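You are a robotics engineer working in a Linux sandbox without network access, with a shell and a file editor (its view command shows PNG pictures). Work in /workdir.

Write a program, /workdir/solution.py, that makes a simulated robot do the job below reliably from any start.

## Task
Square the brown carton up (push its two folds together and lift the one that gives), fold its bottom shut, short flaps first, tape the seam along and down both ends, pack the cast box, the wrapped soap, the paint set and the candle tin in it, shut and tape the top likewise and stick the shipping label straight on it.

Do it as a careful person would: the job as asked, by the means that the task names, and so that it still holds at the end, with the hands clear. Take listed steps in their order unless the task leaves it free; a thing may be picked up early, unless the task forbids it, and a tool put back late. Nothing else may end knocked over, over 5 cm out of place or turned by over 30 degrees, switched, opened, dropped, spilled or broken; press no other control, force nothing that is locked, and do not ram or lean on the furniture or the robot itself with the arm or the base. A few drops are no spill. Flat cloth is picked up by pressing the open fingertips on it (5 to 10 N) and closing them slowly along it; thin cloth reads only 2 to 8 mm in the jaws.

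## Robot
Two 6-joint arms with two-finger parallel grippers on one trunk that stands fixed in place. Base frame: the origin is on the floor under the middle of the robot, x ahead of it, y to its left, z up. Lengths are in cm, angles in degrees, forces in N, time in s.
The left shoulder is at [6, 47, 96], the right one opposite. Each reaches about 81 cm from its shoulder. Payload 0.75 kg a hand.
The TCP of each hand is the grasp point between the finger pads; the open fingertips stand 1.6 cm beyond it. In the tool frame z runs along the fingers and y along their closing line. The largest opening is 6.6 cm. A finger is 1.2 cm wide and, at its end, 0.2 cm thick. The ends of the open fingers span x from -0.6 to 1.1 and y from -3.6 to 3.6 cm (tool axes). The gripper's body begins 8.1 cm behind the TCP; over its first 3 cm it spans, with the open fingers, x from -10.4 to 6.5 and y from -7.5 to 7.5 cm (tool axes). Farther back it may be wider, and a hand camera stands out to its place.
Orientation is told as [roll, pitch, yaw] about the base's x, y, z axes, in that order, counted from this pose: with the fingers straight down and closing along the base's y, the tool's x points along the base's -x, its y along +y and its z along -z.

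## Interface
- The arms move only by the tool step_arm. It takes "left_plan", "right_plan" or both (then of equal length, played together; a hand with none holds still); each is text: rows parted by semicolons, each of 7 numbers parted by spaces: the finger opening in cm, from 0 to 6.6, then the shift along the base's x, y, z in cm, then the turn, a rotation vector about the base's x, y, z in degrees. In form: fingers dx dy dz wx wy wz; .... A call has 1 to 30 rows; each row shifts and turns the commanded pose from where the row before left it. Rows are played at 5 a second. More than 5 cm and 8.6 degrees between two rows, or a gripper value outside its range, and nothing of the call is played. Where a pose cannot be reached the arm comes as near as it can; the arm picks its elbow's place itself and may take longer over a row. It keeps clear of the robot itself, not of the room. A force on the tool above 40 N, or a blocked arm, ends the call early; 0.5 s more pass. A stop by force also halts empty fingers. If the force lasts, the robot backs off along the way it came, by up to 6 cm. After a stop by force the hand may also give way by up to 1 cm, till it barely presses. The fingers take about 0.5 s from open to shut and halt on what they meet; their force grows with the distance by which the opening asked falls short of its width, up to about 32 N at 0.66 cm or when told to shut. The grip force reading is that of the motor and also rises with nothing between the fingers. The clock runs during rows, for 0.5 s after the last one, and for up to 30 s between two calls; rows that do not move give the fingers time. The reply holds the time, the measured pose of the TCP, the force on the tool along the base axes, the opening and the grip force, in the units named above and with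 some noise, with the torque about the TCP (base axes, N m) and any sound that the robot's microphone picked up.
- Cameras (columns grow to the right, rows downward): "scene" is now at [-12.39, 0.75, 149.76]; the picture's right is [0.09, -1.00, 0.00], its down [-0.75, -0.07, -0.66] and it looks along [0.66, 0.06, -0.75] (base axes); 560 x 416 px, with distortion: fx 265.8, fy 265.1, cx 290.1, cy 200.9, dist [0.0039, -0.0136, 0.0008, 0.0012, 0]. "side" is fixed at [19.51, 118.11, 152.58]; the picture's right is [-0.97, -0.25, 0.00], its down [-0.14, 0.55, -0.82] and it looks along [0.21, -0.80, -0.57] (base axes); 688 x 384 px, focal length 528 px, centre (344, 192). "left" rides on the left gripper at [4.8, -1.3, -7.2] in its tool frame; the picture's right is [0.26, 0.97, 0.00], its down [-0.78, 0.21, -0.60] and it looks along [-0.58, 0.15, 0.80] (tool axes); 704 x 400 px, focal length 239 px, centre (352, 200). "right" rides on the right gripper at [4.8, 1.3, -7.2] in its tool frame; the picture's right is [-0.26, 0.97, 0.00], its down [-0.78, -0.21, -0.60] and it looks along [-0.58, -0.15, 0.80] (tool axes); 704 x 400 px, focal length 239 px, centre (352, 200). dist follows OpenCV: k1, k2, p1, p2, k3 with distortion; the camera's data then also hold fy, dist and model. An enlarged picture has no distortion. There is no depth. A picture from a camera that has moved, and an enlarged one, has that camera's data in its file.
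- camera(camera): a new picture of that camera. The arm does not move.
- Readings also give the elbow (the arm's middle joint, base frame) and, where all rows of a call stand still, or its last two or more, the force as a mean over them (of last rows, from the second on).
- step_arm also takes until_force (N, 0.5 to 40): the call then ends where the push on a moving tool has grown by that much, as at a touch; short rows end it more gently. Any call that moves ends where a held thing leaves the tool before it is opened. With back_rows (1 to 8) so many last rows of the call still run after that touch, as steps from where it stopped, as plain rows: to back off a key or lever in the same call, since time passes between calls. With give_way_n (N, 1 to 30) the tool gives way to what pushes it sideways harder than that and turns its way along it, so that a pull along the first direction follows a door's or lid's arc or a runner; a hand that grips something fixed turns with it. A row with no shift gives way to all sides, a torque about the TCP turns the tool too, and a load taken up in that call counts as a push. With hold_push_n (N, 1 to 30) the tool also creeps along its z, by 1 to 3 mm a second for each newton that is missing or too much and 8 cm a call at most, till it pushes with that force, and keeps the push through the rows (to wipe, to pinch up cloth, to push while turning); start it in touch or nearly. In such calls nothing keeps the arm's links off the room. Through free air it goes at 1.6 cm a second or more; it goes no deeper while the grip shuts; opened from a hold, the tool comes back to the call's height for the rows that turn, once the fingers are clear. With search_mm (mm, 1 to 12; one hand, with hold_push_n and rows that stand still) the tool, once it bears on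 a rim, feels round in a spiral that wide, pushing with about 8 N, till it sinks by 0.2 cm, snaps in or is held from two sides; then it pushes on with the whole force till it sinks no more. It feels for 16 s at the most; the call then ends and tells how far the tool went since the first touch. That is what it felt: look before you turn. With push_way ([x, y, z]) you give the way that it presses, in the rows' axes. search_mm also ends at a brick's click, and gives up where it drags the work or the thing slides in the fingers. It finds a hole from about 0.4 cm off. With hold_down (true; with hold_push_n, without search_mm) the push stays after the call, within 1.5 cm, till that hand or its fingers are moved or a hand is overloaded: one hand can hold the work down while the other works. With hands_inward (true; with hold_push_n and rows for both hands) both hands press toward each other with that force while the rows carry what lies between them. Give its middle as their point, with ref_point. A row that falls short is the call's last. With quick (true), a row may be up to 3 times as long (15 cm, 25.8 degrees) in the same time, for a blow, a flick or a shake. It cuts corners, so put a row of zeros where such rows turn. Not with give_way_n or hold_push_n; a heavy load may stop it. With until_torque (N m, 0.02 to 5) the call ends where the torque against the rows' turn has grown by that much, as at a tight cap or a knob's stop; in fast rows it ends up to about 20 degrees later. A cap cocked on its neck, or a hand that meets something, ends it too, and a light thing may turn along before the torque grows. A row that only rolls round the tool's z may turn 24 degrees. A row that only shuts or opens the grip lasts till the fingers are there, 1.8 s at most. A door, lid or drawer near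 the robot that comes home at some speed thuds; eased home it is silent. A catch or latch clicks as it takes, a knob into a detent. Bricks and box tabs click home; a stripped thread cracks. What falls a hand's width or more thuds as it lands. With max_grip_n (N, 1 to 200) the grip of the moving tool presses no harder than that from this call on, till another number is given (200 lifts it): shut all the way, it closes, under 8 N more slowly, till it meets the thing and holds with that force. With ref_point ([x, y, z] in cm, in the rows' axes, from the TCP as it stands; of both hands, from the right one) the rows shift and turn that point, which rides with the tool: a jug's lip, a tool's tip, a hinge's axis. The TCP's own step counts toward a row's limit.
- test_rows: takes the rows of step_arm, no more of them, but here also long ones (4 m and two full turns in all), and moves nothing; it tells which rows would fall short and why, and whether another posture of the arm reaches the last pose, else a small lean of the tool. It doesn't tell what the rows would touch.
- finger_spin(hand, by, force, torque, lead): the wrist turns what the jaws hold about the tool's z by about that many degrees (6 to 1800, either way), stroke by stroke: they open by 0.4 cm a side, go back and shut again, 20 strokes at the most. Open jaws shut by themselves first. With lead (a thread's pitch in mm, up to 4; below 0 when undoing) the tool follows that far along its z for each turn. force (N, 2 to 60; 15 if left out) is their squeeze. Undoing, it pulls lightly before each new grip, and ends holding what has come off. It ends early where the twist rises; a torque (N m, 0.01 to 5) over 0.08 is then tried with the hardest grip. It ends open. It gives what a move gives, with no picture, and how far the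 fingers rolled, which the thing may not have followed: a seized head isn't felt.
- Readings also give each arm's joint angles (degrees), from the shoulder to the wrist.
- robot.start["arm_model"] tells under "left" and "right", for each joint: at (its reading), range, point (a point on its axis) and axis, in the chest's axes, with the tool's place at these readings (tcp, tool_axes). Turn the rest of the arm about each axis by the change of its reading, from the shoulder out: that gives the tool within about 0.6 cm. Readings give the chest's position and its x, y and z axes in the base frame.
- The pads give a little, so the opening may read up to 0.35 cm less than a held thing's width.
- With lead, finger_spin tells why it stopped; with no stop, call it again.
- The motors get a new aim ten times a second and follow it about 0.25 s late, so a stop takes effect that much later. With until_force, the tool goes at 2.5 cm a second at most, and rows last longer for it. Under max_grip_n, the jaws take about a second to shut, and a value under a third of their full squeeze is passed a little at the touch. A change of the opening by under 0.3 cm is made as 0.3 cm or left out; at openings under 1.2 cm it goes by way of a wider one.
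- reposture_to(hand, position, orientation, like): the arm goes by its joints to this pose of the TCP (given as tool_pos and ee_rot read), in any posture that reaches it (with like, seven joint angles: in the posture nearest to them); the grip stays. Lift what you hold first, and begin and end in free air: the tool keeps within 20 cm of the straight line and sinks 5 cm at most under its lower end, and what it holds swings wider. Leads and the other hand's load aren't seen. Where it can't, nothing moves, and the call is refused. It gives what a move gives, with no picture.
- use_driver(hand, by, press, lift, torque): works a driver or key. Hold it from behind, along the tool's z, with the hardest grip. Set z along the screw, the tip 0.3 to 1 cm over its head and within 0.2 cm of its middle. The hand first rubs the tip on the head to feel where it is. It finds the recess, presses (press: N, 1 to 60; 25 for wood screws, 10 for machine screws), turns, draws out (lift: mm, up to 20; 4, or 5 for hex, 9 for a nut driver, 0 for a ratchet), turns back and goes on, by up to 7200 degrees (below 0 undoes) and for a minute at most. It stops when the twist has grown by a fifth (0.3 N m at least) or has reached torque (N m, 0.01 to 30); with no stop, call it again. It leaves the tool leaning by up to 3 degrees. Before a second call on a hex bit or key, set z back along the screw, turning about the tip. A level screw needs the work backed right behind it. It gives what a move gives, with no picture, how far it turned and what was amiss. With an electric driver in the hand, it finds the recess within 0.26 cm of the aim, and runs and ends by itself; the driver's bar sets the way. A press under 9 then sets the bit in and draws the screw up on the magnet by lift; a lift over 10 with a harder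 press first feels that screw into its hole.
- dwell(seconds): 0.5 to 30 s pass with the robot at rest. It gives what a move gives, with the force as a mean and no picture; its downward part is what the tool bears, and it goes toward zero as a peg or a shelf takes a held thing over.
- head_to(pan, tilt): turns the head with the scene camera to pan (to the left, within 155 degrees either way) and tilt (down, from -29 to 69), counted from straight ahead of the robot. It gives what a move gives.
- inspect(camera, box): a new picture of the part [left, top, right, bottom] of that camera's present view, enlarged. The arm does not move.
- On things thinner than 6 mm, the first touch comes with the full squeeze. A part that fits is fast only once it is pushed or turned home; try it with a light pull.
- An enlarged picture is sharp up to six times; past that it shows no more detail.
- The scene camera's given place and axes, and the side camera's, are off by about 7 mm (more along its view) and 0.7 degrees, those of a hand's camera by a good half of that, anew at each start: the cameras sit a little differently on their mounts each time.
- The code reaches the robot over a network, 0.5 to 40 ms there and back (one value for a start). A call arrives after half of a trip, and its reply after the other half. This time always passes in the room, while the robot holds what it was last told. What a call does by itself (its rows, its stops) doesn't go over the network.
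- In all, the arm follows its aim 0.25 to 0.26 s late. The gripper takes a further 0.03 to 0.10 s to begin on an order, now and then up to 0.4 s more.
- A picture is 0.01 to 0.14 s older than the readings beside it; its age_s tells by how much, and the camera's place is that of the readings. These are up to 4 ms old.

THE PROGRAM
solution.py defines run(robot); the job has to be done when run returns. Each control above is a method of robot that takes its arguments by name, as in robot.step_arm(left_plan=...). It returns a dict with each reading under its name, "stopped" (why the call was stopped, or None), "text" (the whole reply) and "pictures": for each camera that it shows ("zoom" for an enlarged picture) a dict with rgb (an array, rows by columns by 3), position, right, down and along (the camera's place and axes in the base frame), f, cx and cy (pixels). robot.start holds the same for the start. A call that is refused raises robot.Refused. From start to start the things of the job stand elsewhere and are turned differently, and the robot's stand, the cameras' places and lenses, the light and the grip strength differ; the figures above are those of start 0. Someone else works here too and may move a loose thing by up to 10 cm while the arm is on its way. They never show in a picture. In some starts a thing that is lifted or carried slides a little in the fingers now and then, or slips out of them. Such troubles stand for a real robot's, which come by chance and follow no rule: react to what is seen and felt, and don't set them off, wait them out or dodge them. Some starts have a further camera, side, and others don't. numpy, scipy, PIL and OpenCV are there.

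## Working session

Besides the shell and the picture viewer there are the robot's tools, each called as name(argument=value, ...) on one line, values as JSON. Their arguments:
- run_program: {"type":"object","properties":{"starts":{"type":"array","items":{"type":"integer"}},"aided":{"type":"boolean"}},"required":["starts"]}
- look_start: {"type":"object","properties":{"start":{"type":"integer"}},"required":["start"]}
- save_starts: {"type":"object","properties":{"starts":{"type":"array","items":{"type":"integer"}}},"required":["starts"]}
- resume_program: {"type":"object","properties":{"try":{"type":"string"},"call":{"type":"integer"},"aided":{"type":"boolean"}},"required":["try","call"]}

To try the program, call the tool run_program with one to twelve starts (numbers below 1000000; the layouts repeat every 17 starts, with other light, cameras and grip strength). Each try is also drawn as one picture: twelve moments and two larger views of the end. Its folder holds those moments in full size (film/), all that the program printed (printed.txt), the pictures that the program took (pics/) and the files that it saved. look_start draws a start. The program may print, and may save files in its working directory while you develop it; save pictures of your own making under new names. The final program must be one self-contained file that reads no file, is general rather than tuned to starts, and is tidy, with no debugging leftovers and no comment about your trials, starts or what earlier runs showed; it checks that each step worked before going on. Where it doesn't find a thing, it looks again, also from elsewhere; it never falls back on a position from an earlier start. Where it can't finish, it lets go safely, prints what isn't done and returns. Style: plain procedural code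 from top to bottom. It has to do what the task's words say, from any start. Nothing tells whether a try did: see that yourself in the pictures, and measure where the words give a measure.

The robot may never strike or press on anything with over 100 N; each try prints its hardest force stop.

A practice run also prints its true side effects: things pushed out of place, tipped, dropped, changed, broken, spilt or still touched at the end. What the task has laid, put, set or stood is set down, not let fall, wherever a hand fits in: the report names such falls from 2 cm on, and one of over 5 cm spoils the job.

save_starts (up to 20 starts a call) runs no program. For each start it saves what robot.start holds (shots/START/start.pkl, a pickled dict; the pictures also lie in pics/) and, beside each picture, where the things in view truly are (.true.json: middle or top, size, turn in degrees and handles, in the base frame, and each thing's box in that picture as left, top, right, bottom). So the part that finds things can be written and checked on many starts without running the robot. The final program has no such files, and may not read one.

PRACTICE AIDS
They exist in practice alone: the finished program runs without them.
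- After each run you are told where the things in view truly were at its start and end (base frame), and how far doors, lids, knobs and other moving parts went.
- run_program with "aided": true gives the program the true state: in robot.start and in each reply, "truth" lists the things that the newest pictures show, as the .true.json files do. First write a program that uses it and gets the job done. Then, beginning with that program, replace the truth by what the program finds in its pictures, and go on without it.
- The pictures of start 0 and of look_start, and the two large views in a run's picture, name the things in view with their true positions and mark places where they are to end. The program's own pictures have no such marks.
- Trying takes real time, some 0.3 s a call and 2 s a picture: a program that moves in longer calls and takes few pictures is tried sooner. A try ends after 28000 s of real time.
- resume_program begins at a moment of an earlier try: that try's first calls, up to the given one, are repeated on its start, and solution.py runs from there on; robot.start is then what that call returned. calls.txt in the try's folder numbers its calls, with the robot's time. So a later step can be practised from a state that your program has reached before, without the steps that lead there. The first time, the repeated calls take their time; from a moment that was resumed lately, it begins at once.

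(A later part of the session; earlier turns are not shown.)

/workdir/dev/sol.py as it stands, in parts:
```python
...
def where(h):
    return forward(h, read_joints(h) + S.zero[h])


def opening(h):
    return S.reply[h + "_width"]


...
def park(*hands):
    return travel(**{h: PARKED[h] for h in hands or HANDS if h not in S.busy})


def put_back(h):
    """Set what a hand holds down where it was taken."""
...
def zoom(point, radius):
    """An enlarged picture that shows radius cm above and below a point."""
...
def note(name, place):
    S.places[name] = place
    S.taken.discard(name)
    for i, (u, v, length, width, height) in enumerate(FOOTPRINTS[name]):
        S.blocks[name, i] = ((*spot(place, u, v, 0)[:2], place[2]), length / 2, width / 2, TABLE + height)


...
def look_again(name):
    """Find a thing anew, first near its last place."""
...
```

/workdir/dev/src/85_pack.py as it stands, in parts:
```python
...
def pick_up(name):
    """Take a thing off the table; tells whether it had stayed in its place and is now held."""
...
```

```bash
cd /workdir && ./build && python3 dev/lint.py; wc -l solution.py; cat dev/x_drop.py; cat dev/src/85_pack.py
```

```text
undefined set() unused set()
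2094 solution.py

def drop_test():
    rest = S.places["tape gun"]
    for away in ((50, -40, 62), (40, -55, 141))[:2]:
        S.gun_rest = np.array(away, float)
        place = S.places["tape gun"]; forget("tape gun")
        turn_gun_over(across(place, -3.44))
        S.gun_rest = rest
        lay_gun_down()
        if np.hypot(*(S.places["tape gun"] - S.gun_rest)[:2]) > 3.5 or abs(wrap(S.places["tape gun"][2] - S.gun_rest[2])) > 22:
            take_gun(astray=True)
            lay_gun_down()
        log('rest', S.gun_rest, D.truth['red tape gun'])
_put_back = put_back
def put_back(h):
    if S.load[h]: _put_back(h)
STEPS[2:] = [("drop", drop_test)]
# ---------------------------------------------------------------- turning the carton over
DIAGONAL = 34.6  # degrees between the carton's length and the line through two opposite corners
GRIP_BEFORE, GRIP_AFTER, ALOFT = 84.3, 81.1, 96.0  # heights of that line
SHELL = sheet(22.6, 15.7, (TABLE - GRIP_BEFORE, 0, GRIP_AFTER - TABLE))


def rolled_axes(place, rolled):
    return rz(place[2]) @ turn(rolled * rz(-DIAGONAL)[:, 0])


def at_corners(place, z, dip, rolled=0, squeeze=1.2):
    """Open hands astride two opposite upright edges, the carton rolled about the line between them."""
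    axes, inset = rolled_axes(place, rolled), 0.707 * (OPEN / 2 + squeeze)
    return {h: (spot(place, 0, 0, z) + axes @ (s * (11.3 - inset), -s * (7.85 - inset), 0),
                axes @ lean(45 + 90 * s, min(dip, 52.5 + 7.5 * s))) for h, s in SIDE.items()}


def lifting(middle, count):
    return [at_corners(S.carton + (middle - S.carton) * t, 87.5 + (ALOFT - 87.5) * t**0.6, 60 - 45 * t**3)
            for t in np.linspace(0, 1, count + 1)]


def rolling(middle, count):
    return [at_corners(middle, ALOFT, 15 * cos_sin(rolled)[0], rolled) for rolled in np.linspace(0, 180, count + 1)[1:]]


def lowering(middle, end, dip, count):
    return [at_corners(middle + (end - middle) * min(1, 2 * t), ALOFT + (GRIP_AFTER + 1.6 - ALOFT) * t,
                       -15 - (dip - 15) * min(1, 2 * t), 180) for t in np.linspace(0, 1, count + 1)[1:]]


def upright_place(end):
    return end + (0, 0, 180 - 2 * DIAGONAL)


def plan_turning():
    def room_aloft(middle, least):
        swept = np.vstack([SHELL @ rolled_axes((0, 0, 0), rolled).T for rolled in range(0, 181, 30)]) + ALOFT * UP
        return least_of(least, lambda: slack(rolling(middle, 9)[::-1] + lifting(middle, 4)[1:], least),
                        lambda: floor_room(swept, [middle]))

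    def room_below(option, least):
        end, dip = option
        leaving = at_corners(end, GRIP_AFTER + 8, -dip, 180, -3)
        return least_of(least, lambda: end[0] - S.table_x[0] - 10, lambda: floor_room(STANDING, [upright_place(end)]),
                        lambda: slack(lowering(middle, end, dip, 4)[::-1] + [leaving], least),
                        lambda: slack([pinching(upright_place(end))]))

    middle = choose(places_near(np.array([38, -6, 120]), range(100, 141, 10)), room_aloft)[0]
    return middle, *choose([(cost + 0.01 * abs(dip - 48), (end, dip)) for cost, end in places_near(middle, range(90, 141, 10))
                            for dip in (36, 48, 60)], room_below)[0]


def roll_over():
    """Squeeze the carton between two corners and roll it over in the air."""
    S.width.update(left=OPEN, right=OPEN)
    come_to_carton(lambda place: at_corners(place, GRIP_BEFORE + 9, 60, squeeze=-3.5))
    S.flaps["hinge"] = UPRIGHT
    middle, end, dip = plan_turning()
    move(**at_corners(S.carton, GRIP_BEFORE, 60, squeeze=-2), cm=1.6)
    press(**at_corners(S.carton, GRIP_BEFORE, 60), cm=0.5)
    st('in')  #dev
    press(**per_hand(lifting(middle, 10)), cm=1.5)
    st('up')  #dev
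    press(**per_hand(rolling(middle, 24)), cm=1.5, degrees=6)
    st('180')  #dev
    press(**per_hand(lowering(middle, end, dip, 10)), cm=1.2, degrees=4)
    press(**at_corners(end, GRIP_AFTER + 0.5, -dip, 180, 0.9), cm=0.3)
    st('down')  #dev
    press(**at_corners(end, GRIP_AFTER - 0.2, -dip, 180, -2), cm=0.5)
    move(**at_corners(end, GRIP_AFTER + 12, -dip, 180, -5))
    note_carton(upright_place(end), short=0, left=0, right=0)


def turn_over():
    for _ in range(3):
        roll_over()
        see_carton()
        if np.mean(tape_seen(BOTTOM_UP)) < 0.6:
            return
        note_carton(hinge=BOTTOM_UP, short=95, left=90, right=90)
    raise Trouble("the carton does not turn over")


# ---------------------------------------------------------------- packing
# The hand, where a thing goes (u, v, height of its underside) and the hand's dip. All stay clear of the short flaps' swing.
BERTHS = {"wrapped soap": ("left", 4.1, 3.1, 74.7, 76), "cast box": ("left", -2.4, 2.3, 74.6, 74),
          "candle tin": ("left", 2.7, -4.6, 74.6, 90), "paint set": ("right", -1.8, 0.9, 77.7, 88)}
PACKING_HEADINGS = range(150, 201, 10)
GRIP_DEPTH = 1.6
SPRUNG_BACK = [{"left": angle} for angle in (-61, -30, 0)]
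SPREAD_FLAP = grid(np.linspace(-11, 11, 9), (-14,), (UPRIGHT - 3.5,))


def spreading(place, angle):
    c, s = cos_sin(angle)
    return spot(place, 0, 5.5 * s - HALF_WIDTH, UPRIGHT + 0.35 + 5.5 * c), lean(place[2] + 90, 60)


def into_carton(place, name):
    """The way of a hand over a long flap, down the middle of the carton and aside to a thing's place."""
    h, u, v, base, dip = BERTHS[name]
    z = base + GOODS[name][2] - GRIP_DEPTH
    way = [(0, -20, 95), (0, -9, 93.2), (0, -3, 89.5), (0, -0.5, 87)] if h == "left" else [(0, 14, 95), (0, 0.8, 94.5), (0, 0.5, 88)]
    way += [(u / 2, -2 if name == "candle tin" else 0, 84), (u, v, max(z, 76.8) + 3.6)]
    axes = rz(place[2] + 90) @ rx(min(0, 6 * (3.2 - u))) @ lean(0, dip, 180)  # leaning away from a near short flap
    return [(spot(place, *point), axes) for point in way + [(u, v, z)]]


def jaw_width(name):
    return min(OPEN, GOODS[name][1] + 2.4)


def holds_on(name, place):
    """The best holds on a thing on the table, each with its hand's points and its room."""
    h, *_, dip = BERTHS[name]
    point, holds = spot(place, 0, 0, TABLE + GOODS[name][2] - GRIP_DEPTH), []
    others = [block for key, block in S.blocks.items() if key not in ("table", "carton") and key[0] != name]
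    for heading, slant, tilt in grid(range(0, 360, 30) if name == "candle tin" else (place[2], place[2] + 180),
                                     (0, -12, 14), range(-30, 31, 6)):
        pose = point, rz(heading) @ rx(tilt) @ lean(0, dip + slant, 180)
        points = hand_points(pose, jaw_width(name))
        room = min(reach(h, pose) / 4, reach(h, shifted(pose, 9 * UP)) / 4, clearance(points, others) + 0.5, 2)
        if points[16:, 0].min() > 17:
            holds.append((pose, points, room - 0.02 * abs(slant) - 0.05 * abs(tilt)))
    holds.sort(key=lambda hold: -hold[2])
    holds = list(islice((hold for hold in holds if hold[1][16:, 0].min() > 20 or clear_of_trunk(h, hold[0])), 8))
    if not holds:
        raise Trouble("the %s lies where no hand fits" % name)
    return holds


def best_hold(holds, carton):
    """The best of some holds beside the carton's block, and its room."""
    return max(((pose, min(room, clearance(points, [carton]))) for pose, points, room in holds), key=lambda pair: pair[1])


def picking_room(name):
    holds = holds_on(name, S.places[name])
    holds = [(pose, points, room + 2 - holds[0][2]) for pose, points, room in holds]
    return lambda place, least: best_hold(holds, carton_block(place))[1]


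def stowing_room(name):
    return lambda place, least: slack([{BERTHS[name][0]: pose} for pose in into_carton(place, name)], least, left=5.5)


def spreading_room(place, least):
    return least_of(least, lambda: slack([{"left": spreading(place, angle)} for angle in (40, -120)], least, left=0),
                    lambda: floor_room(SPREAD_FLAP, [place]) + 1)


def first_and_later(first, *later):
    """The room for the next piece of work; it counts for more where the carton can stay for the later ones."""
    def room_of(place, least):
        room = first(place, least)
        if min(room, 2) > max(least, 1.3):
            room = min(room, max(1.3, least_of(1.3, *[lambda f=f: f(place, 1.3) for f in later])))
        return room

    return room_of


def spread_left_flap():
    """Bend the left flap outward, while the right hand holds the carton, to make room for the hands."""
    S.width["left"] = 0
    travel(left=shifted(spreading(S.carton, 40), 8 * UP))
    move(left=spreading(S.carton, 40))
    press(left=[spreading(S.carton, angle) for angle in range(30, -121, -10)], cm=0.9)
    st('spread', 'left')  #dev
    press(left=[shifted(S.goal["left"], rz(S.carton[2]) @ way) for way in ((0, -4, 1.5), (0, -7, 9))], cm=1.2)
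    note_carton(left=-61)


def pick_up(name):
    """Take a thing off the table; tells whether it had stayed in its place and is now held."""
    h, (length, width, height), before = BERTHS[name][0], GOODS[name], S.places[name]
    S.width[h] = jaw_width(name)
    tip, axes = best_hold(holds_on(name, before), S.blocks.get("carton", ROOM["table"]))[0]
    travel(**{h: (tip + 9 * UP, axes)})
    look_again(name)
    hold = spot(S.places[name], 0, 0, tip[2]), rz(wrap(S.places[name][2] - before[2], 180)) @ axes
    if not moved(S.places[name], before):
        if arrive(**{h: backed(hold, GRIP_DEPTH + 1.5)}) and press(**{h: hold}, cm=0.5) and behind(h)[2] < 0.7:
            tilt = hold[1][2, 1]  # a tilted hand sinks as it shuts, and draws the thing away from the robot before it lifts it
            S.width[h], away = 0, -tilt * hold[1][:, 1] * (1, 1, 0)
            press(**{h: shifted(hold, 1.2 * (away - abs(tilt) * UP))}, cm=0.2, max_grip_n=15)
            jaws(force=15, **{h: 0})
            st('holds', h)  #dev
            out = [shifted(hold, (max(0, min(8 * away[0], 26 - tip[0])), 0, cm)) for cm in (0.3, 9)]
            if -0.7 < opening(h) - width < 1 and press(**{h: out}, cm=1.6) and opening(h) > width - 0.7:
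                S.load[h] = [(placed(cuboid(length, width, TABLE, TABLE + height), S.places[name]) - hold[0]) @ hold[1]]
                S.taken_from[h] = hold, 9, width - 0.7
                forget(name)
                return True
        st('missed', h)  #dev
        jaws(**{h: jaw_width(name)})
        press(**{h: shifted(hold, 9 * UP)}, cm=2)
    park()
    if S.standing:
        see_carton(*SPRUNG_BACK)
    look_again(name)
    return False


def set_aside(name):
    """Put a thing that lies where the carton needs room on a bare spot farther left."""
    def hold_at(place):
        return spot(place, 0, 0, tip[2] + 0.1), rz(place[2] - before[2]) @ axes

    def room_of(place, least):
        return least_of(least, lambda: 20 * (colour_fit(picture, [("table", patch)], place[None])[0] - 0.88),
                        lambda: floor_room(patch, [place]), lambda: hand_points(hold_at(place), OPEN)[:, 0].min() - 19,
                        lambda: slack([{"left": shifted(hold_at(place), cm * UP)} for cm in (0, 9)]))

    picture, patch, before = view((40, 28, TABLE), 22), sheet(11, 11, (TABLE,)), S.places[name]
    if pick_up(name):
        (tip, axes), *rest = S.taken_from["left"]
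        spots = grid(range(26, 56, 2), range(16, 50, 2), before[2] + np.array([0, -30, 30]))
        place = choose([(0.02 * np.hypot(*(p - before)[:2]) + 0.005 * abs(p[2] - before[2]), p) for p in spots], room_of)[0]
        S.taken_from["left"] = hold_at(place), *rest
        put_back("left")
        note(name, place)
        park()
        look_again(name)


def stow(name):
    """Set the held thing down in the carton; tells whether it stayed in the hand and the carton in its place."""
    h, width = BERTHS[name][0], GOODS[name][1]
    come_to_carton(lambda place: {h: into_carton(place, name)[0]})
    way, before = into_carton(S.carton, name), S.carton
    held = opening(h) > width - 0.7
    if held:
        if move(**{h: way[1:-1]}, cm=1.8):
            press(**{h: shifted(way[-1], -0.2 * UP)}, cm=0.5)
        st('set', h)  #dev
        held = opening(h) > width - 0.7
        jaws(**{h: min(OPEN, opening(h) + 1.1)})
        press(**{h: [shifted(S.goal[h], 2 * UP)] + way[-2::-1]}, cm=1.8)
    S.load[h] = []
    see_carton(*SPRUNG_BACK)
    return held and np.hypot(*(S.carton - before)[:2]) < 2.5


def pack_one(name, *later):
    """Pack a thing, again if it turns up outside; the carton is slid aside where it is in a hand's way."""
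    picking, stowing = picking_room(name), stowing_room(name)
    if BERTHS[name][0] == "left":
        if S.flaps["left"] > -45:
            shift_carton(place_for(spreading_room, PACKING_HEADINGS), spread_left_flap)
        bring_carton(first_and_later(picking, stowing, *later), PACKING_HEADINGS)
        held = pick_up(name)
        if held:
            bring_carton(first_and_later(stowing, *later), PACKING_HEADINGS)
    else:
        bring_carton(lambda place, least: min(picking(place, least), stowing(place, least)), PACKING_HEADINGS)
        held = pick_up(name)
    if held and not stow(name):
        S.taken.discard(name)
        if name in survey(LYING[name][0]):
            S.taken.add(name)
            S.doubts.append("the %s may not lie well in the carton" % name)


def pack():
    """Pack the things, those near the carton first; the paint set goes on top of the cast box."""
    names = sorted(GOODS, key=lambda name: (name == "paint set", S.places[name][1]))
    note_carton(left=-61)
    rooms = [room(name) for name in names for room in (picking_room, stowing_room)]
    place = place_for(first_and_later(lambda p, least: min(spreading_room(p, least), max(rooms[0](p, least), 1)), *rooms), PACKING_HEADINGS)
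    note_carton(left=0)
    shift_carton(place, spread_left_flap)
    for i, name in enumerate(names):
        for _ in range(6):
            if name in S.places:
                pack_one(name, *rooms[2 * i + 2:])
        if name in S.places:
            raise Trouble("I cannot pack the " + name)
    zoom(spot(S.carton, 0, 0, 82), 13); log(*['%s %s %.0f' % (n[:4], (np.array(D.truth[n]['centre']) - spot(true_carton(), 0, 0, 0)) @ rz(true_carton()[2]), D.truth[n]['tilt']) for n in S.taken if D.truth.get(n, {}).get('n') == D.n and true_carton() is not None])  #dev
```

```bash
cd /workdir && cat dev/src/99.py && grep -n "def put_back" -A22 dev/src/*.py && cat build
```

```text
# ---------------------------------------------------------------- the job
def look_around():
    del S.blocks["unknown"], S.blocks["behind"]
    look_over_table()
    for side in (1, -1):
        survey_again(side)
    for name in ("cast box", "wrapped soap", "candle tin") * 2:
        if S.places[name][1] < 9.5:
            set_aside(name)


def closing_room(place, least):
    return least_of(least, lambda: folding_room(place, least), lambda: taping_room(place, least))


def finishing_room(place, least):
    return least_of(least, lambda: labelling_room(place, least), lambda: closing_room(place, least))


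def let_go():
    """Set down what the hands hold and take them out of the way."""
    S.busy = set()
    for h in HANDS:
        try:
            if S.load[h]:
                put_back(h)
            jaws(**{h: OPEN})
            back_off({h: 5 * UP})
            park(h)
        except (Trouble, S.robot.Refused):
            print("The %s hand stays where it is." % h)


STEPS = [("matching arms and camera", calibrate), ("finding the things and making room", look_around), ("squaring the carton up", square_up),
         ("standing it on end", stand_on_end), ("shutting and taping the bottom", lambda: shut_and_tape(closing_room)),
         ("turning it over", turn_over), ("packing", pack), ("shutting and taping the top", lambda: shut_and_tape(finishing_room)),
         ("sticking the label on", stick_label)]


def run(robot):
    begin(robot)
    for i, (_, step) in enumerate(STEPS):
        try:
            step()
        except (Trouble, robot.Refused, ValueError, cv2.error) as trouble:
            print("Stopped: %s. Not done: %s." % (trouble, ", ".join(words for words, _ in STEPS[i:])))
            let_go()
            return
    print("Finished" + "".join(", but " + doubt for doubt in S.doubts) + ".")
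dev/src/10_base.py:337:def put_back(h):
dev/src/10_base.py-338-    """Set what a hand holds down where it was taken."""
dev/src/10_base.py-339-    hold, height, least_opening = S.taken_from[h]
dev/src/10_base.py-340-    for _ in range(3):
dev/src/10_base.py-341-        if travel(**{h: shifted(hold, height * UP)}):
dev/src/10_base.py-342-            break
dev/src/10_base.py-343-    if opening(h) > least_opening:
dev/src/10_base.py-344-        press(**{h: hold}, cm=1.6)
dev/src/10_base.py-345-    jaws(**{h: OPEN})
dev/src/10_base.py-346-    S.load[h] = []
dev/src/10_base.py-347-    back_off({h: 9 * UP})
dev/src/10_base.py-348-
dev/src/10_base.py-349-
#!/usr/bin/env python3
"""build [final] | build [RUN STEP] [-u LAST]; lines ending in #dev are dropped from the final"""
import sys,glob,pickle,os,re
os.chdir('/workdir'); a=sys.argv[1:]
src=''.join(open(f).read() for f in sorted(glob.glob('dev/src/*.py')))
clean=''.join(l for l in src.splitlines(True) if not l.rstrip().endswith('#dev')).rstrip()+'\n'
open('dev/sol.py','w').write(clean)
if a==['final']: open('solution.py','w').write(clean); compile(clean,'s','exec'); print('final',len(clean.splitlines()),'lines'); sys.exit()
until=None; resume=None; exp=''
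if '-x' in a: i=a.index('-x'); exp=open(a[i+1]).read(); a=a[:i]+a[i+2:]
if '-u' in a: i=a.index('-u'); until=int(a[i+1]); a=a[:i]+a[i+2:]
if a:
    run=os.path.basename(sorted(glob.glob('runs/'+a[0]+('' if '_' in a[0] else '*')))[0]); resume=(run,int(a[1]))
    print('try',run,'call',pickle.load(open('runs/%s/ck/%02d.pkl'%resume,'rb'))['n'])
src+='\nimport sys; sys.path.insert(0,"/workdir/dev")\nfrom spy import log,st,D,flaps,drive\nexec(open("/workdir/dev/extra.py").read())\ndef run(robot): drive(robot,globals(),%r,%r)\n'%(resume,until)
src+=exp
compile(src,'s','exec'); open('solution.py','w').write(src)
```

```bash
cd /workdir && cat dev/src/10_base.py
```

```text
"""Squares, closes, tapes, packs and labels a carton with two arms and the head camera."""
from itertools import islice
from types import SimpleNamespace

import cv2
import numpy as np
from scipy.optimize import least_squares
from scipy.spatial.transform import Rotation

HANDS = ("left", "right")
SIDE = {"left": 1, "right": -1}
UP = np.array([0.0, 0.0, 1.0])
TABLE = 74.0
OPEN = 6.6

S = SimpleNamespace()  # all that the program has been told or has found out


class Trouble(Exception):
    """A step that cannot be finished."""


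class Snag(Trouble):
    """The tape gun has caught on something or has slipped from the hand."""


# ---------------------------------------------------------------- geometry
def turn(vector):
    return Rotation.from_rotvec(np.radians(vector)).as_matrix()


def turn_of(R):
    return np.degrees(Rotation.from_matrix(R).as_rotvec())


def cos_sin(angle):
    return np.cos(np.radians(angle)), np.sin(np.radians(angle))


def rx(angle):
    c, s = cos_sin(angle)
    return np.array([[1, 0, 0], [0, c, -s], [0, s, c]])


def ry(angle):
    c, s = cos_sin(angle)
    return np.array([[c, 0, s], [0, 1, 0], [-s, 0, c]])


def rz(angle):
    c, s = cos_sin(angle)
    return np.array([[c, -s, 0], [s, c, 0], [0, 0, 1]])


def wrap(angle, period=360):
    return (angle + period / 2) % period - period / 2


def spot(place, u, v, z):
    """The point at height z, u along and v across a place (x, y, heading)."""
    return np.array([place[0], place[1], 0]) + rz(place[2]) @ (u, v, z)


def lean(heading, dip, roll=0):
    """Hand axes: fingers toward a heading, dip degrees under level; at roll 0 the hand camera is below."""
    return rz(heading) @ ry(dip + 90) @ rz(roll)


def shifted(pose, by):
    return pose[0] + np.asarray(by, float), pose[1]


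def raised(poses, cm):
    return {h: shifted(pose, cm * UP) for h, pose in poses.items()}


def backed(pose, cm):
    return shifted(pose, -cm * pose[1][:, 2])


# ---------------------------------------------------------------- the arms (a pose is fingertip, hand axes)
SHOULDER = {"left": np.array([6.0, 47, 96]), "right": np.array([6.0, -47, 96])}
UPPER_ARM, FOREARM = np.array([5.955, 0, 30.0]), 30.0
TCP_TO_TIP = np.array([0.25, 0, 1.6])
WRIST_TO_TIP = TCP_TO_TIP + (0, 0, 19.98)
LOWEST = np.array([-175, -104, 0, -175, 10, -175])
HIGHEST = np.array([175, 70, 166, 175, 126, 175])
PLAY = np.array([0.2, 0.82, 0.5, 0, 0, 0])  # how far each joint trails its aim
PARKED = {h: (np.array([27, 56 * SIDE[h], 104.0]), lean(0, 90)) for h in HANDS}


def forward(h, q):
    s = -SIDE[h]
    R = rz(s * q[0]) @ ry(q[1])
    elbow = SHOULDER[h] + R @ UPPER_ARM
    R = R @ ry(q[2])
    wrist = elbow + R[:, 2] * FOREARM
    R = R @ rz(s * q[3]) @ ry(q[4]) @ rz(s * q[5])
    return wrist + R @ WRIST_TO_TIP, R


def inverse(h, pose):
    """Joint angles for a pose; one that is too far gives the stretched arm."""
    s, upper = -SIDE[h], np.linalg.norm(UPPER_ARM)
    w = pose[0] - pose[1] @ WRIST_TO_TIP - SHOULDER[h]
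    bend = np.arccos(np.clip((w @ w - upper**2 - FOREARM**2) / (2 * upper * FOREARM), -1, 1))
    slant = np.arctan2(UPPER_ARM[0], UPPER_ARM[2])
    rise = np.arctan2(np.hypot(w[0], w[1]), w[2]) - np.arctan2(FOREARM * np.sin(bend), upper + FOREARM * np.cos(bend))
    q1, q2, q3 = np.degrees([np.arctan2(w[1], w[0]), rise - slant, bend + slant])
    M = (rz(q1) @ ry(q2 + q3)).T @ pose[1]
    q4, q5, q6 = np.degrees([np.arctan2(M[1, 2], M[0, 2]), np.arccos(np.clip(M[2, 2], -1, 1)),
                             np.arctan2(M[2, 1], -M[2, 0])])
    return np.array([s * q1, q2, q3, s * q4, q5, s * q6])


def stretch(h, pose):
    return np.linalg.norm(pose[0] - pose[1] @ WRIST_TO_TIP - SHOULDER[h])


def reach(h, pose):
    """Degrees that the joint nearest to its end has left in a pose; a cm that is left to stretch counts as four."""
    q = inverse(h, pose) - S.zero[h]
    return min((q - LOWEST).min(), (HIGHEST - q).min(), 4 * (60.1 - stretch(h, pose)))


def read_joints(h):
    roll, pitch, yaw = S.reply[h + "_ee_rot"]
    R = rz(yaw) @ ry(pitch) @ rx(roll) @ ry(180)
    return inverse(h, (np.array(S.reply[h + "_tool_pos"]) + R @ TCP_TO_TIP, R))


def where(h):
    return forward(h, read_joints(h) + S.zero[h])


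def opening(h):
    return S.reply[h + "_width"]


def behind(h):
    """From the commanded fingertip to the true one."""
    return where(h)[0] - S.goal[h][0]


def ask(control, **arguments):
    reply = getattr(S.robot, control)(**arguments)
    if "left_tool_pos" in reply:
        S.reply = {name: value for name, value in reply.items() if name != "pictures"}
    S.heard += "".join(line for line in reply["text"].splitlines() if line.startswith("heard"))
    return reply


def anchor(h):
    """Count the next rows from where the hand has come to rest."""
    S.goal[h] = where(h)
    S.aim[h] = forward(h, read_joints(h) + S.lag[h])


def rows_for(h, path):
    rows, q = [], inverse(h, S.goal[h])
    for pose in path:
        before, q = q, inverse(h, pose)
        S.lag[h] = np.clip(S.lag[h] + np.clip(8 * (q - before), -PLAY, PLAY), -PLAY, PLAY)
        (p0, R0), (p1, R1) = S.aim[h], forward(h, q - S.zero[h] + S.lag[h])
        step = (p1 - R1 @ TCP_TO_TIP) - (p0 - R0 @ TCP_TO_TIP)
        rows.append(" ".join("%.3f" % v for v in (S.width[h], *step, *turn_of(R1 @ R0.T))))
        S.goal[h], S.aim[h] = pose, (p1, R1)
    return "; ".join(rows)


def play(paths, **options):
    """Play one pose a row for each hand; tells whether all rows ran."""
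    count = max(len(path) for path in paths.values())
    paths = {h: path + [path[-1]] * (count - len(path)) for h, path in paths.items()}
    for part in np.array_split(np.arange(count), -(-count // 30)):
        plans = {h + "_plan": rows_for(h, [paths[h][i] for i in part]) for h in paths}
        reply = ask("step_arm", **plans, **options)
        if reply["stopped"] or "out of reach" in reply["text"]:
            for h in paths:
                S.lag[h] = np.zeros(6)
                anchor(h)
            return False
    return True


def press(left=None, right=None, cm=0.8, degrees=5, **options):
    """Straight lines through poses, counted from the last command, so that a push is kept."""
    stops = {h: [v] if isinstance(v, tuple) else v for h, v in zip(HANDS, (left, right)) if v is not None}
    last, paths = {h: S.goal[h] for h in stops}, {h: [] for h in stops}
    for i in range(max(len(v) for v in stops.values())):
        ahead = {h: v[min(i, len(v) - 1)] for h, v in stops.items()}
        legs = {h: (ahead[h][0] - last[h][0], turn_of(ahead[h][1] @ last[h][1].T)) for h in stops}
        count = int(max(max(np.linalg.norm(d) / cm, np.linalg.norm(w) / degrees) for d, w in legs.values()) + 0.99)
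        for h, (d, w) in legs.items():
            paths[h] += [(last[h][0] + d * t, turn(w * t) @ last[h][1]) for t in np.linspace(0, 1, max(count, 1) + 1)[1:]]
        last = ahead
    return play(paths, **options)


def move(left=None, right=None, cm=2.5, **options):
    """Straight lines through free air."""
    for h, stops in zip(HANDS, (left, right)):
        if stops is not None:
            anchor(h)
    return press(left, right, cm=cm, degrees=6, **options)


def arrive(**poses):
    """Move to poses and correct what is left."""
    for _ in range(3):
        move(**poses, cm=1.5)
        if max(np.linalg.norm(where(h)[0] - pose[0]) for h, pose in poses.items()) < 0.45:
            return True
    return False


def lift(cm, *hands):
    return press(**{h: shifted(S.goal[h], cm * UP) for h in hands}, cm=2)


def back_off(ways):
    return move(**{h: shifted(where(h), way) for h, way in ways.items()})


def jaws(force=200, **widths):
    S.width.update(widths)
    return play({h: [S.goal[h]] * 2 for h in widths}, max_grip_n=force)


def per_hand(steps):
    """A list of {hand: pose} as {hand: list of poses}."""
    return {h: [step[h] for step in steps] for h in steps[0]}


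# ---------------------------------------------------------------- keeping clear
def grid(xs, ys, zs):
    return np.array([(x, y, z) for x in xs for y in ys for z in zs], float)


HAND_BODY = np.vstack([grid((-2, 2), (-7.5, -4, 0, 4, 7.5), (-8.6, -11)), grid((4, 6.5), (-2, 2), (-9.7, -13)),
                       grid((-6.5, -9, -11.5), (-2.2, 2.2), (-11, -15)), grid((-3, 3), (-3, 3), (-16, -21, -25))])
ROOM = {"table": ((40, 0, 0), 200, 200, TABLE), "deck": ((-12.5, 0, 0), 30, 62, 83.0),
        "mast": ((-22, 0, 0), 5, 5, 150.0)}  # each a block: place, half length, half width, top


def hand_points(pose, width, load=()):
    fingers = [(x * (0.4 + 0.33 * d), y * (width / 2 + 0.2 + 0.3 * d), -d)
               for d in (0, 2.5, 5, 7.5) for x in (-1, 1) for y in (-1, 1)]
    return pose[0] + np.vstack([fingers, HAND_BODY, *load]) @ pose[1].T


def clearance(points, blocks):
    gaps = [99.0]
    for place, half_length, half_width, top in blocks:
        local = np.abs((points - spot(place, 0, 0, 0)) @ rz(place[2]))
        gaps.append(np.max([local[:, 0] - half_length, local[:, 1] - half_width, points[:, 2] - top], axis=0).min())
    return min(gaps)


def apart(a, b):
    return np.linalg.norm(a[:, None] - b[None], axis=2).min()


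def joint_path(h, poses):
    path = []
    for a, b in zip(poses, poses[1:]):
        qa, qb = inverse(h, a), inverse(h, b)
        fine = [forward(h, qa + (qb - qa) * t) for t in np.linspace(0, 1, 13)]
        size = max(max(np.linalg.norm(p[0] - o[0]) / 3.6, np.linalg.norm(turn_of(p[1] @ o[1].T)) / 7)
                   for o, p in zip(fine, fine[1:]))
        count = int(max(12 * size, np.abs(qb - qa).max() / 9)) + 1
        path += [forward(h, qa + (qb - qa) * t) for t in np.linspace(0, 1, count + 1)[1:]]
    return path


def route(h, goal, others):
    """The first of some ways to a pose that keeps clear of all things and of the other hand's points."""
    def room(pose):
        points = hand_points(pose, max(S.width[h], opening(h)), S.load[h])
        return min(clearance(points, S.blocks.values()), apart(points, others) - 2.5)

    start, best = where(h), (-99, None)
    enough = min(2.5, room(start) - 0.3, room(goal) - 0.3)
    out = np.array([-0.4, SIDE[h], 0.6])
    detours = [(0 * UP, 0 * UP)] + [(a * d, b * d) for d in (5 * UP, 10 * UP, 8 * out, 16 * UP, 15 * out)
                                    for a, b in ((1, 0), (0, 1), (1, 1))]
    for middle in ([], [PARKED[h]]):
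        for first, last in detours:
            poses = [start] + [shifted(start, first)] * bool(first.any()) + middle
            poses += [shifted(goal, last)] * bool(last.any()) + [goal]
            if all(reach(h, pose) > 8 for pose in poses[1:-1]):
                path = joint_path(h, poses)
                gap = min(room(pose) for pose in path)
                if gap >= enough:
                    return path
                best = max(best, (gap, path), key=lambda pair: pair[0])
    if best[0] < min(0, enough - 1):
        raise Trouble("the %s hand finds no free way" % h)
    return best[1]


def travel(**goals):
    """Bring the hands to poses by free ways, together where they cannot meet."""
    def points(h, pose):
        return hand_points(pose, S.width[h], S.load[h])

    paths = {}
    for h, other in (HANDS, HANDS[::-1]):
        if h in goals:
            anchor(h)
            paths[h] = route(h, goals[h], points(other, goals.get(other) or where(other)))
    turns = [paths]
    if len(paths) == 2:
        count = max(len(path) for path in paths.values())
        both = {h: path + [path[-1]] * (count - len(path)) for h, path in paths.items()}
        if min(apart(points("left", a), points("right", b)) for a, b in zip(*both.values())) < 4:
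            turns = [{"right": route("right", PARKED["right"], points("left", where("left")))},
                     {"left": paths["left"]}, {"right": joint_path("right", [PARKED["right"], goals["right"]])}]
    for part in turns:
        if not play(part):
            return False
    return True


def clear_of_trunk(h, pose):
    """Ask whether the arm would come down to a pose that is near the robot's trunk."""
    kept, path = (S.goal[h], S.aim[h], S.lag[h]), joint_path(h, [where(h), shifted(pose, (6, 0, 22))])
    rows = rows_for(h, path[::-4][::-1] + [shifted(pose, (-0.3, 0, -0.1))])
    S.goal[h], S.aim[h], S.lag[h] = kept
    return "robot's body" not in ask("test_rows", **{h + "_plan": rows})["text"]


def park(*hands):
    return travel(**{h: PARKED[h] for h in hands or HANDS if h not in S.busy})


def put_back(h):
    """Set what a hand holds down where it was taken."""
    hold, height, least_opening = S.taken_from[h]
    for _ in range(3):
        if travel(**{h: shifted(hold, height * UP)}):
            break
    if opening(h) > least_opening:
        press(**{h: hold}, cm=1.6)
    jaws(**{h: OPEN})
    S.load[h] = []
    back_off({h: 9 * UP})
```

```bash
cd /workdir && cat > dev/x_pick.py <<'EOF'

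S_standing = None
def pick_test():
    for name in ("paint set", "paint set"):
        h = BERTHS[name][0]
        for _ in range(3):
            log('try', name, S.places[name], D.truth.get(name, {}).get('centre'))
            place = S.places[name]
            ok = pick_up(name)
            log('picked', ok, opening(h), D.truth.get(name, {}).get('centre'), D.truth.get(name, {}).get('tilt'))
            if ok:
                zoom(where(h)[0], 12)
                log('held', where(h)[0], D.truth.get(name, {}).get('centre'), D.truth.get(name, {}).get('tilt'))
                put_back(h)
                S.taken.discard(name)
                note(name, place)
                park()
                look_again(name)
                break
STEPS[2:] = [("pick", pick_test)]
EOF
./build -x dev/x_pick.py; grep -n "S.standing" dev/src/*.py | head; grep -n "def forget" -A8 dev/src/*.py;  grep -n "def note(" -A12 dev/src/*.py
```

```text
dev/src/20_camera.py:47:    S.goal, S.aim, S.taken_from, S.doubts, S.standing = {}, {}, {}, [], False
dev/src/40_see.py:82:    for _, corners in carton_shape(S.flaps) if S.standing else ():
dev/src/60_square.py:253:        S.standing = False
dev/src/70_flaps.py:27:    S.blocks["carton"], S.standing = carton_block(S.carton), True
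dev/src/85_pack.py:200:    if S.standing:
dev/src/40_see.py:258:def forget(name):
dev/src/40_see.py-259-    del S.places[name]
dev/src/40_see.py-260-    S.taken.add(name)
dev/src/40_see.py-261-    S.blocks = {key: block for key, block in S.blocks.items() if key[0] != name}
dev/src/40_see.py-262-
dev/src/40_see.py-263-
dev/src/40_see.py-264-LYING = {"feeder": (1, 0, 60), "tape gun": (-1, 30, 60), "paint set": (-1, 0, 90), "candle tin": (1, 0, 0),
dev/src/40_see.py-265-         "wrapped soap": (1, 0, 90), "cast box": (1, 0, 90)}  # side of the table, usual heading and its range
dev/src/40_see.py-266-
dev/src/40_see.py:251:def note(name, place):
dev/src/40_see.py-252-    S.places[name] = place
dev/src/40_see.py-253-    S.taken.discard(name)
dev/src/40_see.py-254-    for i, (u, v, length, width, height) in enumerate(FOOTPRINTS[name]):
dev/src/40_see.py-255-        S.blocks[name, i] = ((*spot(place, u, v, 0)[:2], place[2]), length / 2, width / 2, TABLE + height)
dev/src/40_see.py-256-
dev/src/40_see.py-257-
dev/src/40_see.py-258-def forget(name):
dev/src/40_see.py-259-    del S.places[name]
dev/src/40_see.py-260-    S.taken.add(name)
dev/src/40_see.py-261-    S.blocks = {key: block for key, block in S.blocks.items() if key[0] != name}
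dev/src/40_see.py-262-
dev/src/40_see.py-263-
```

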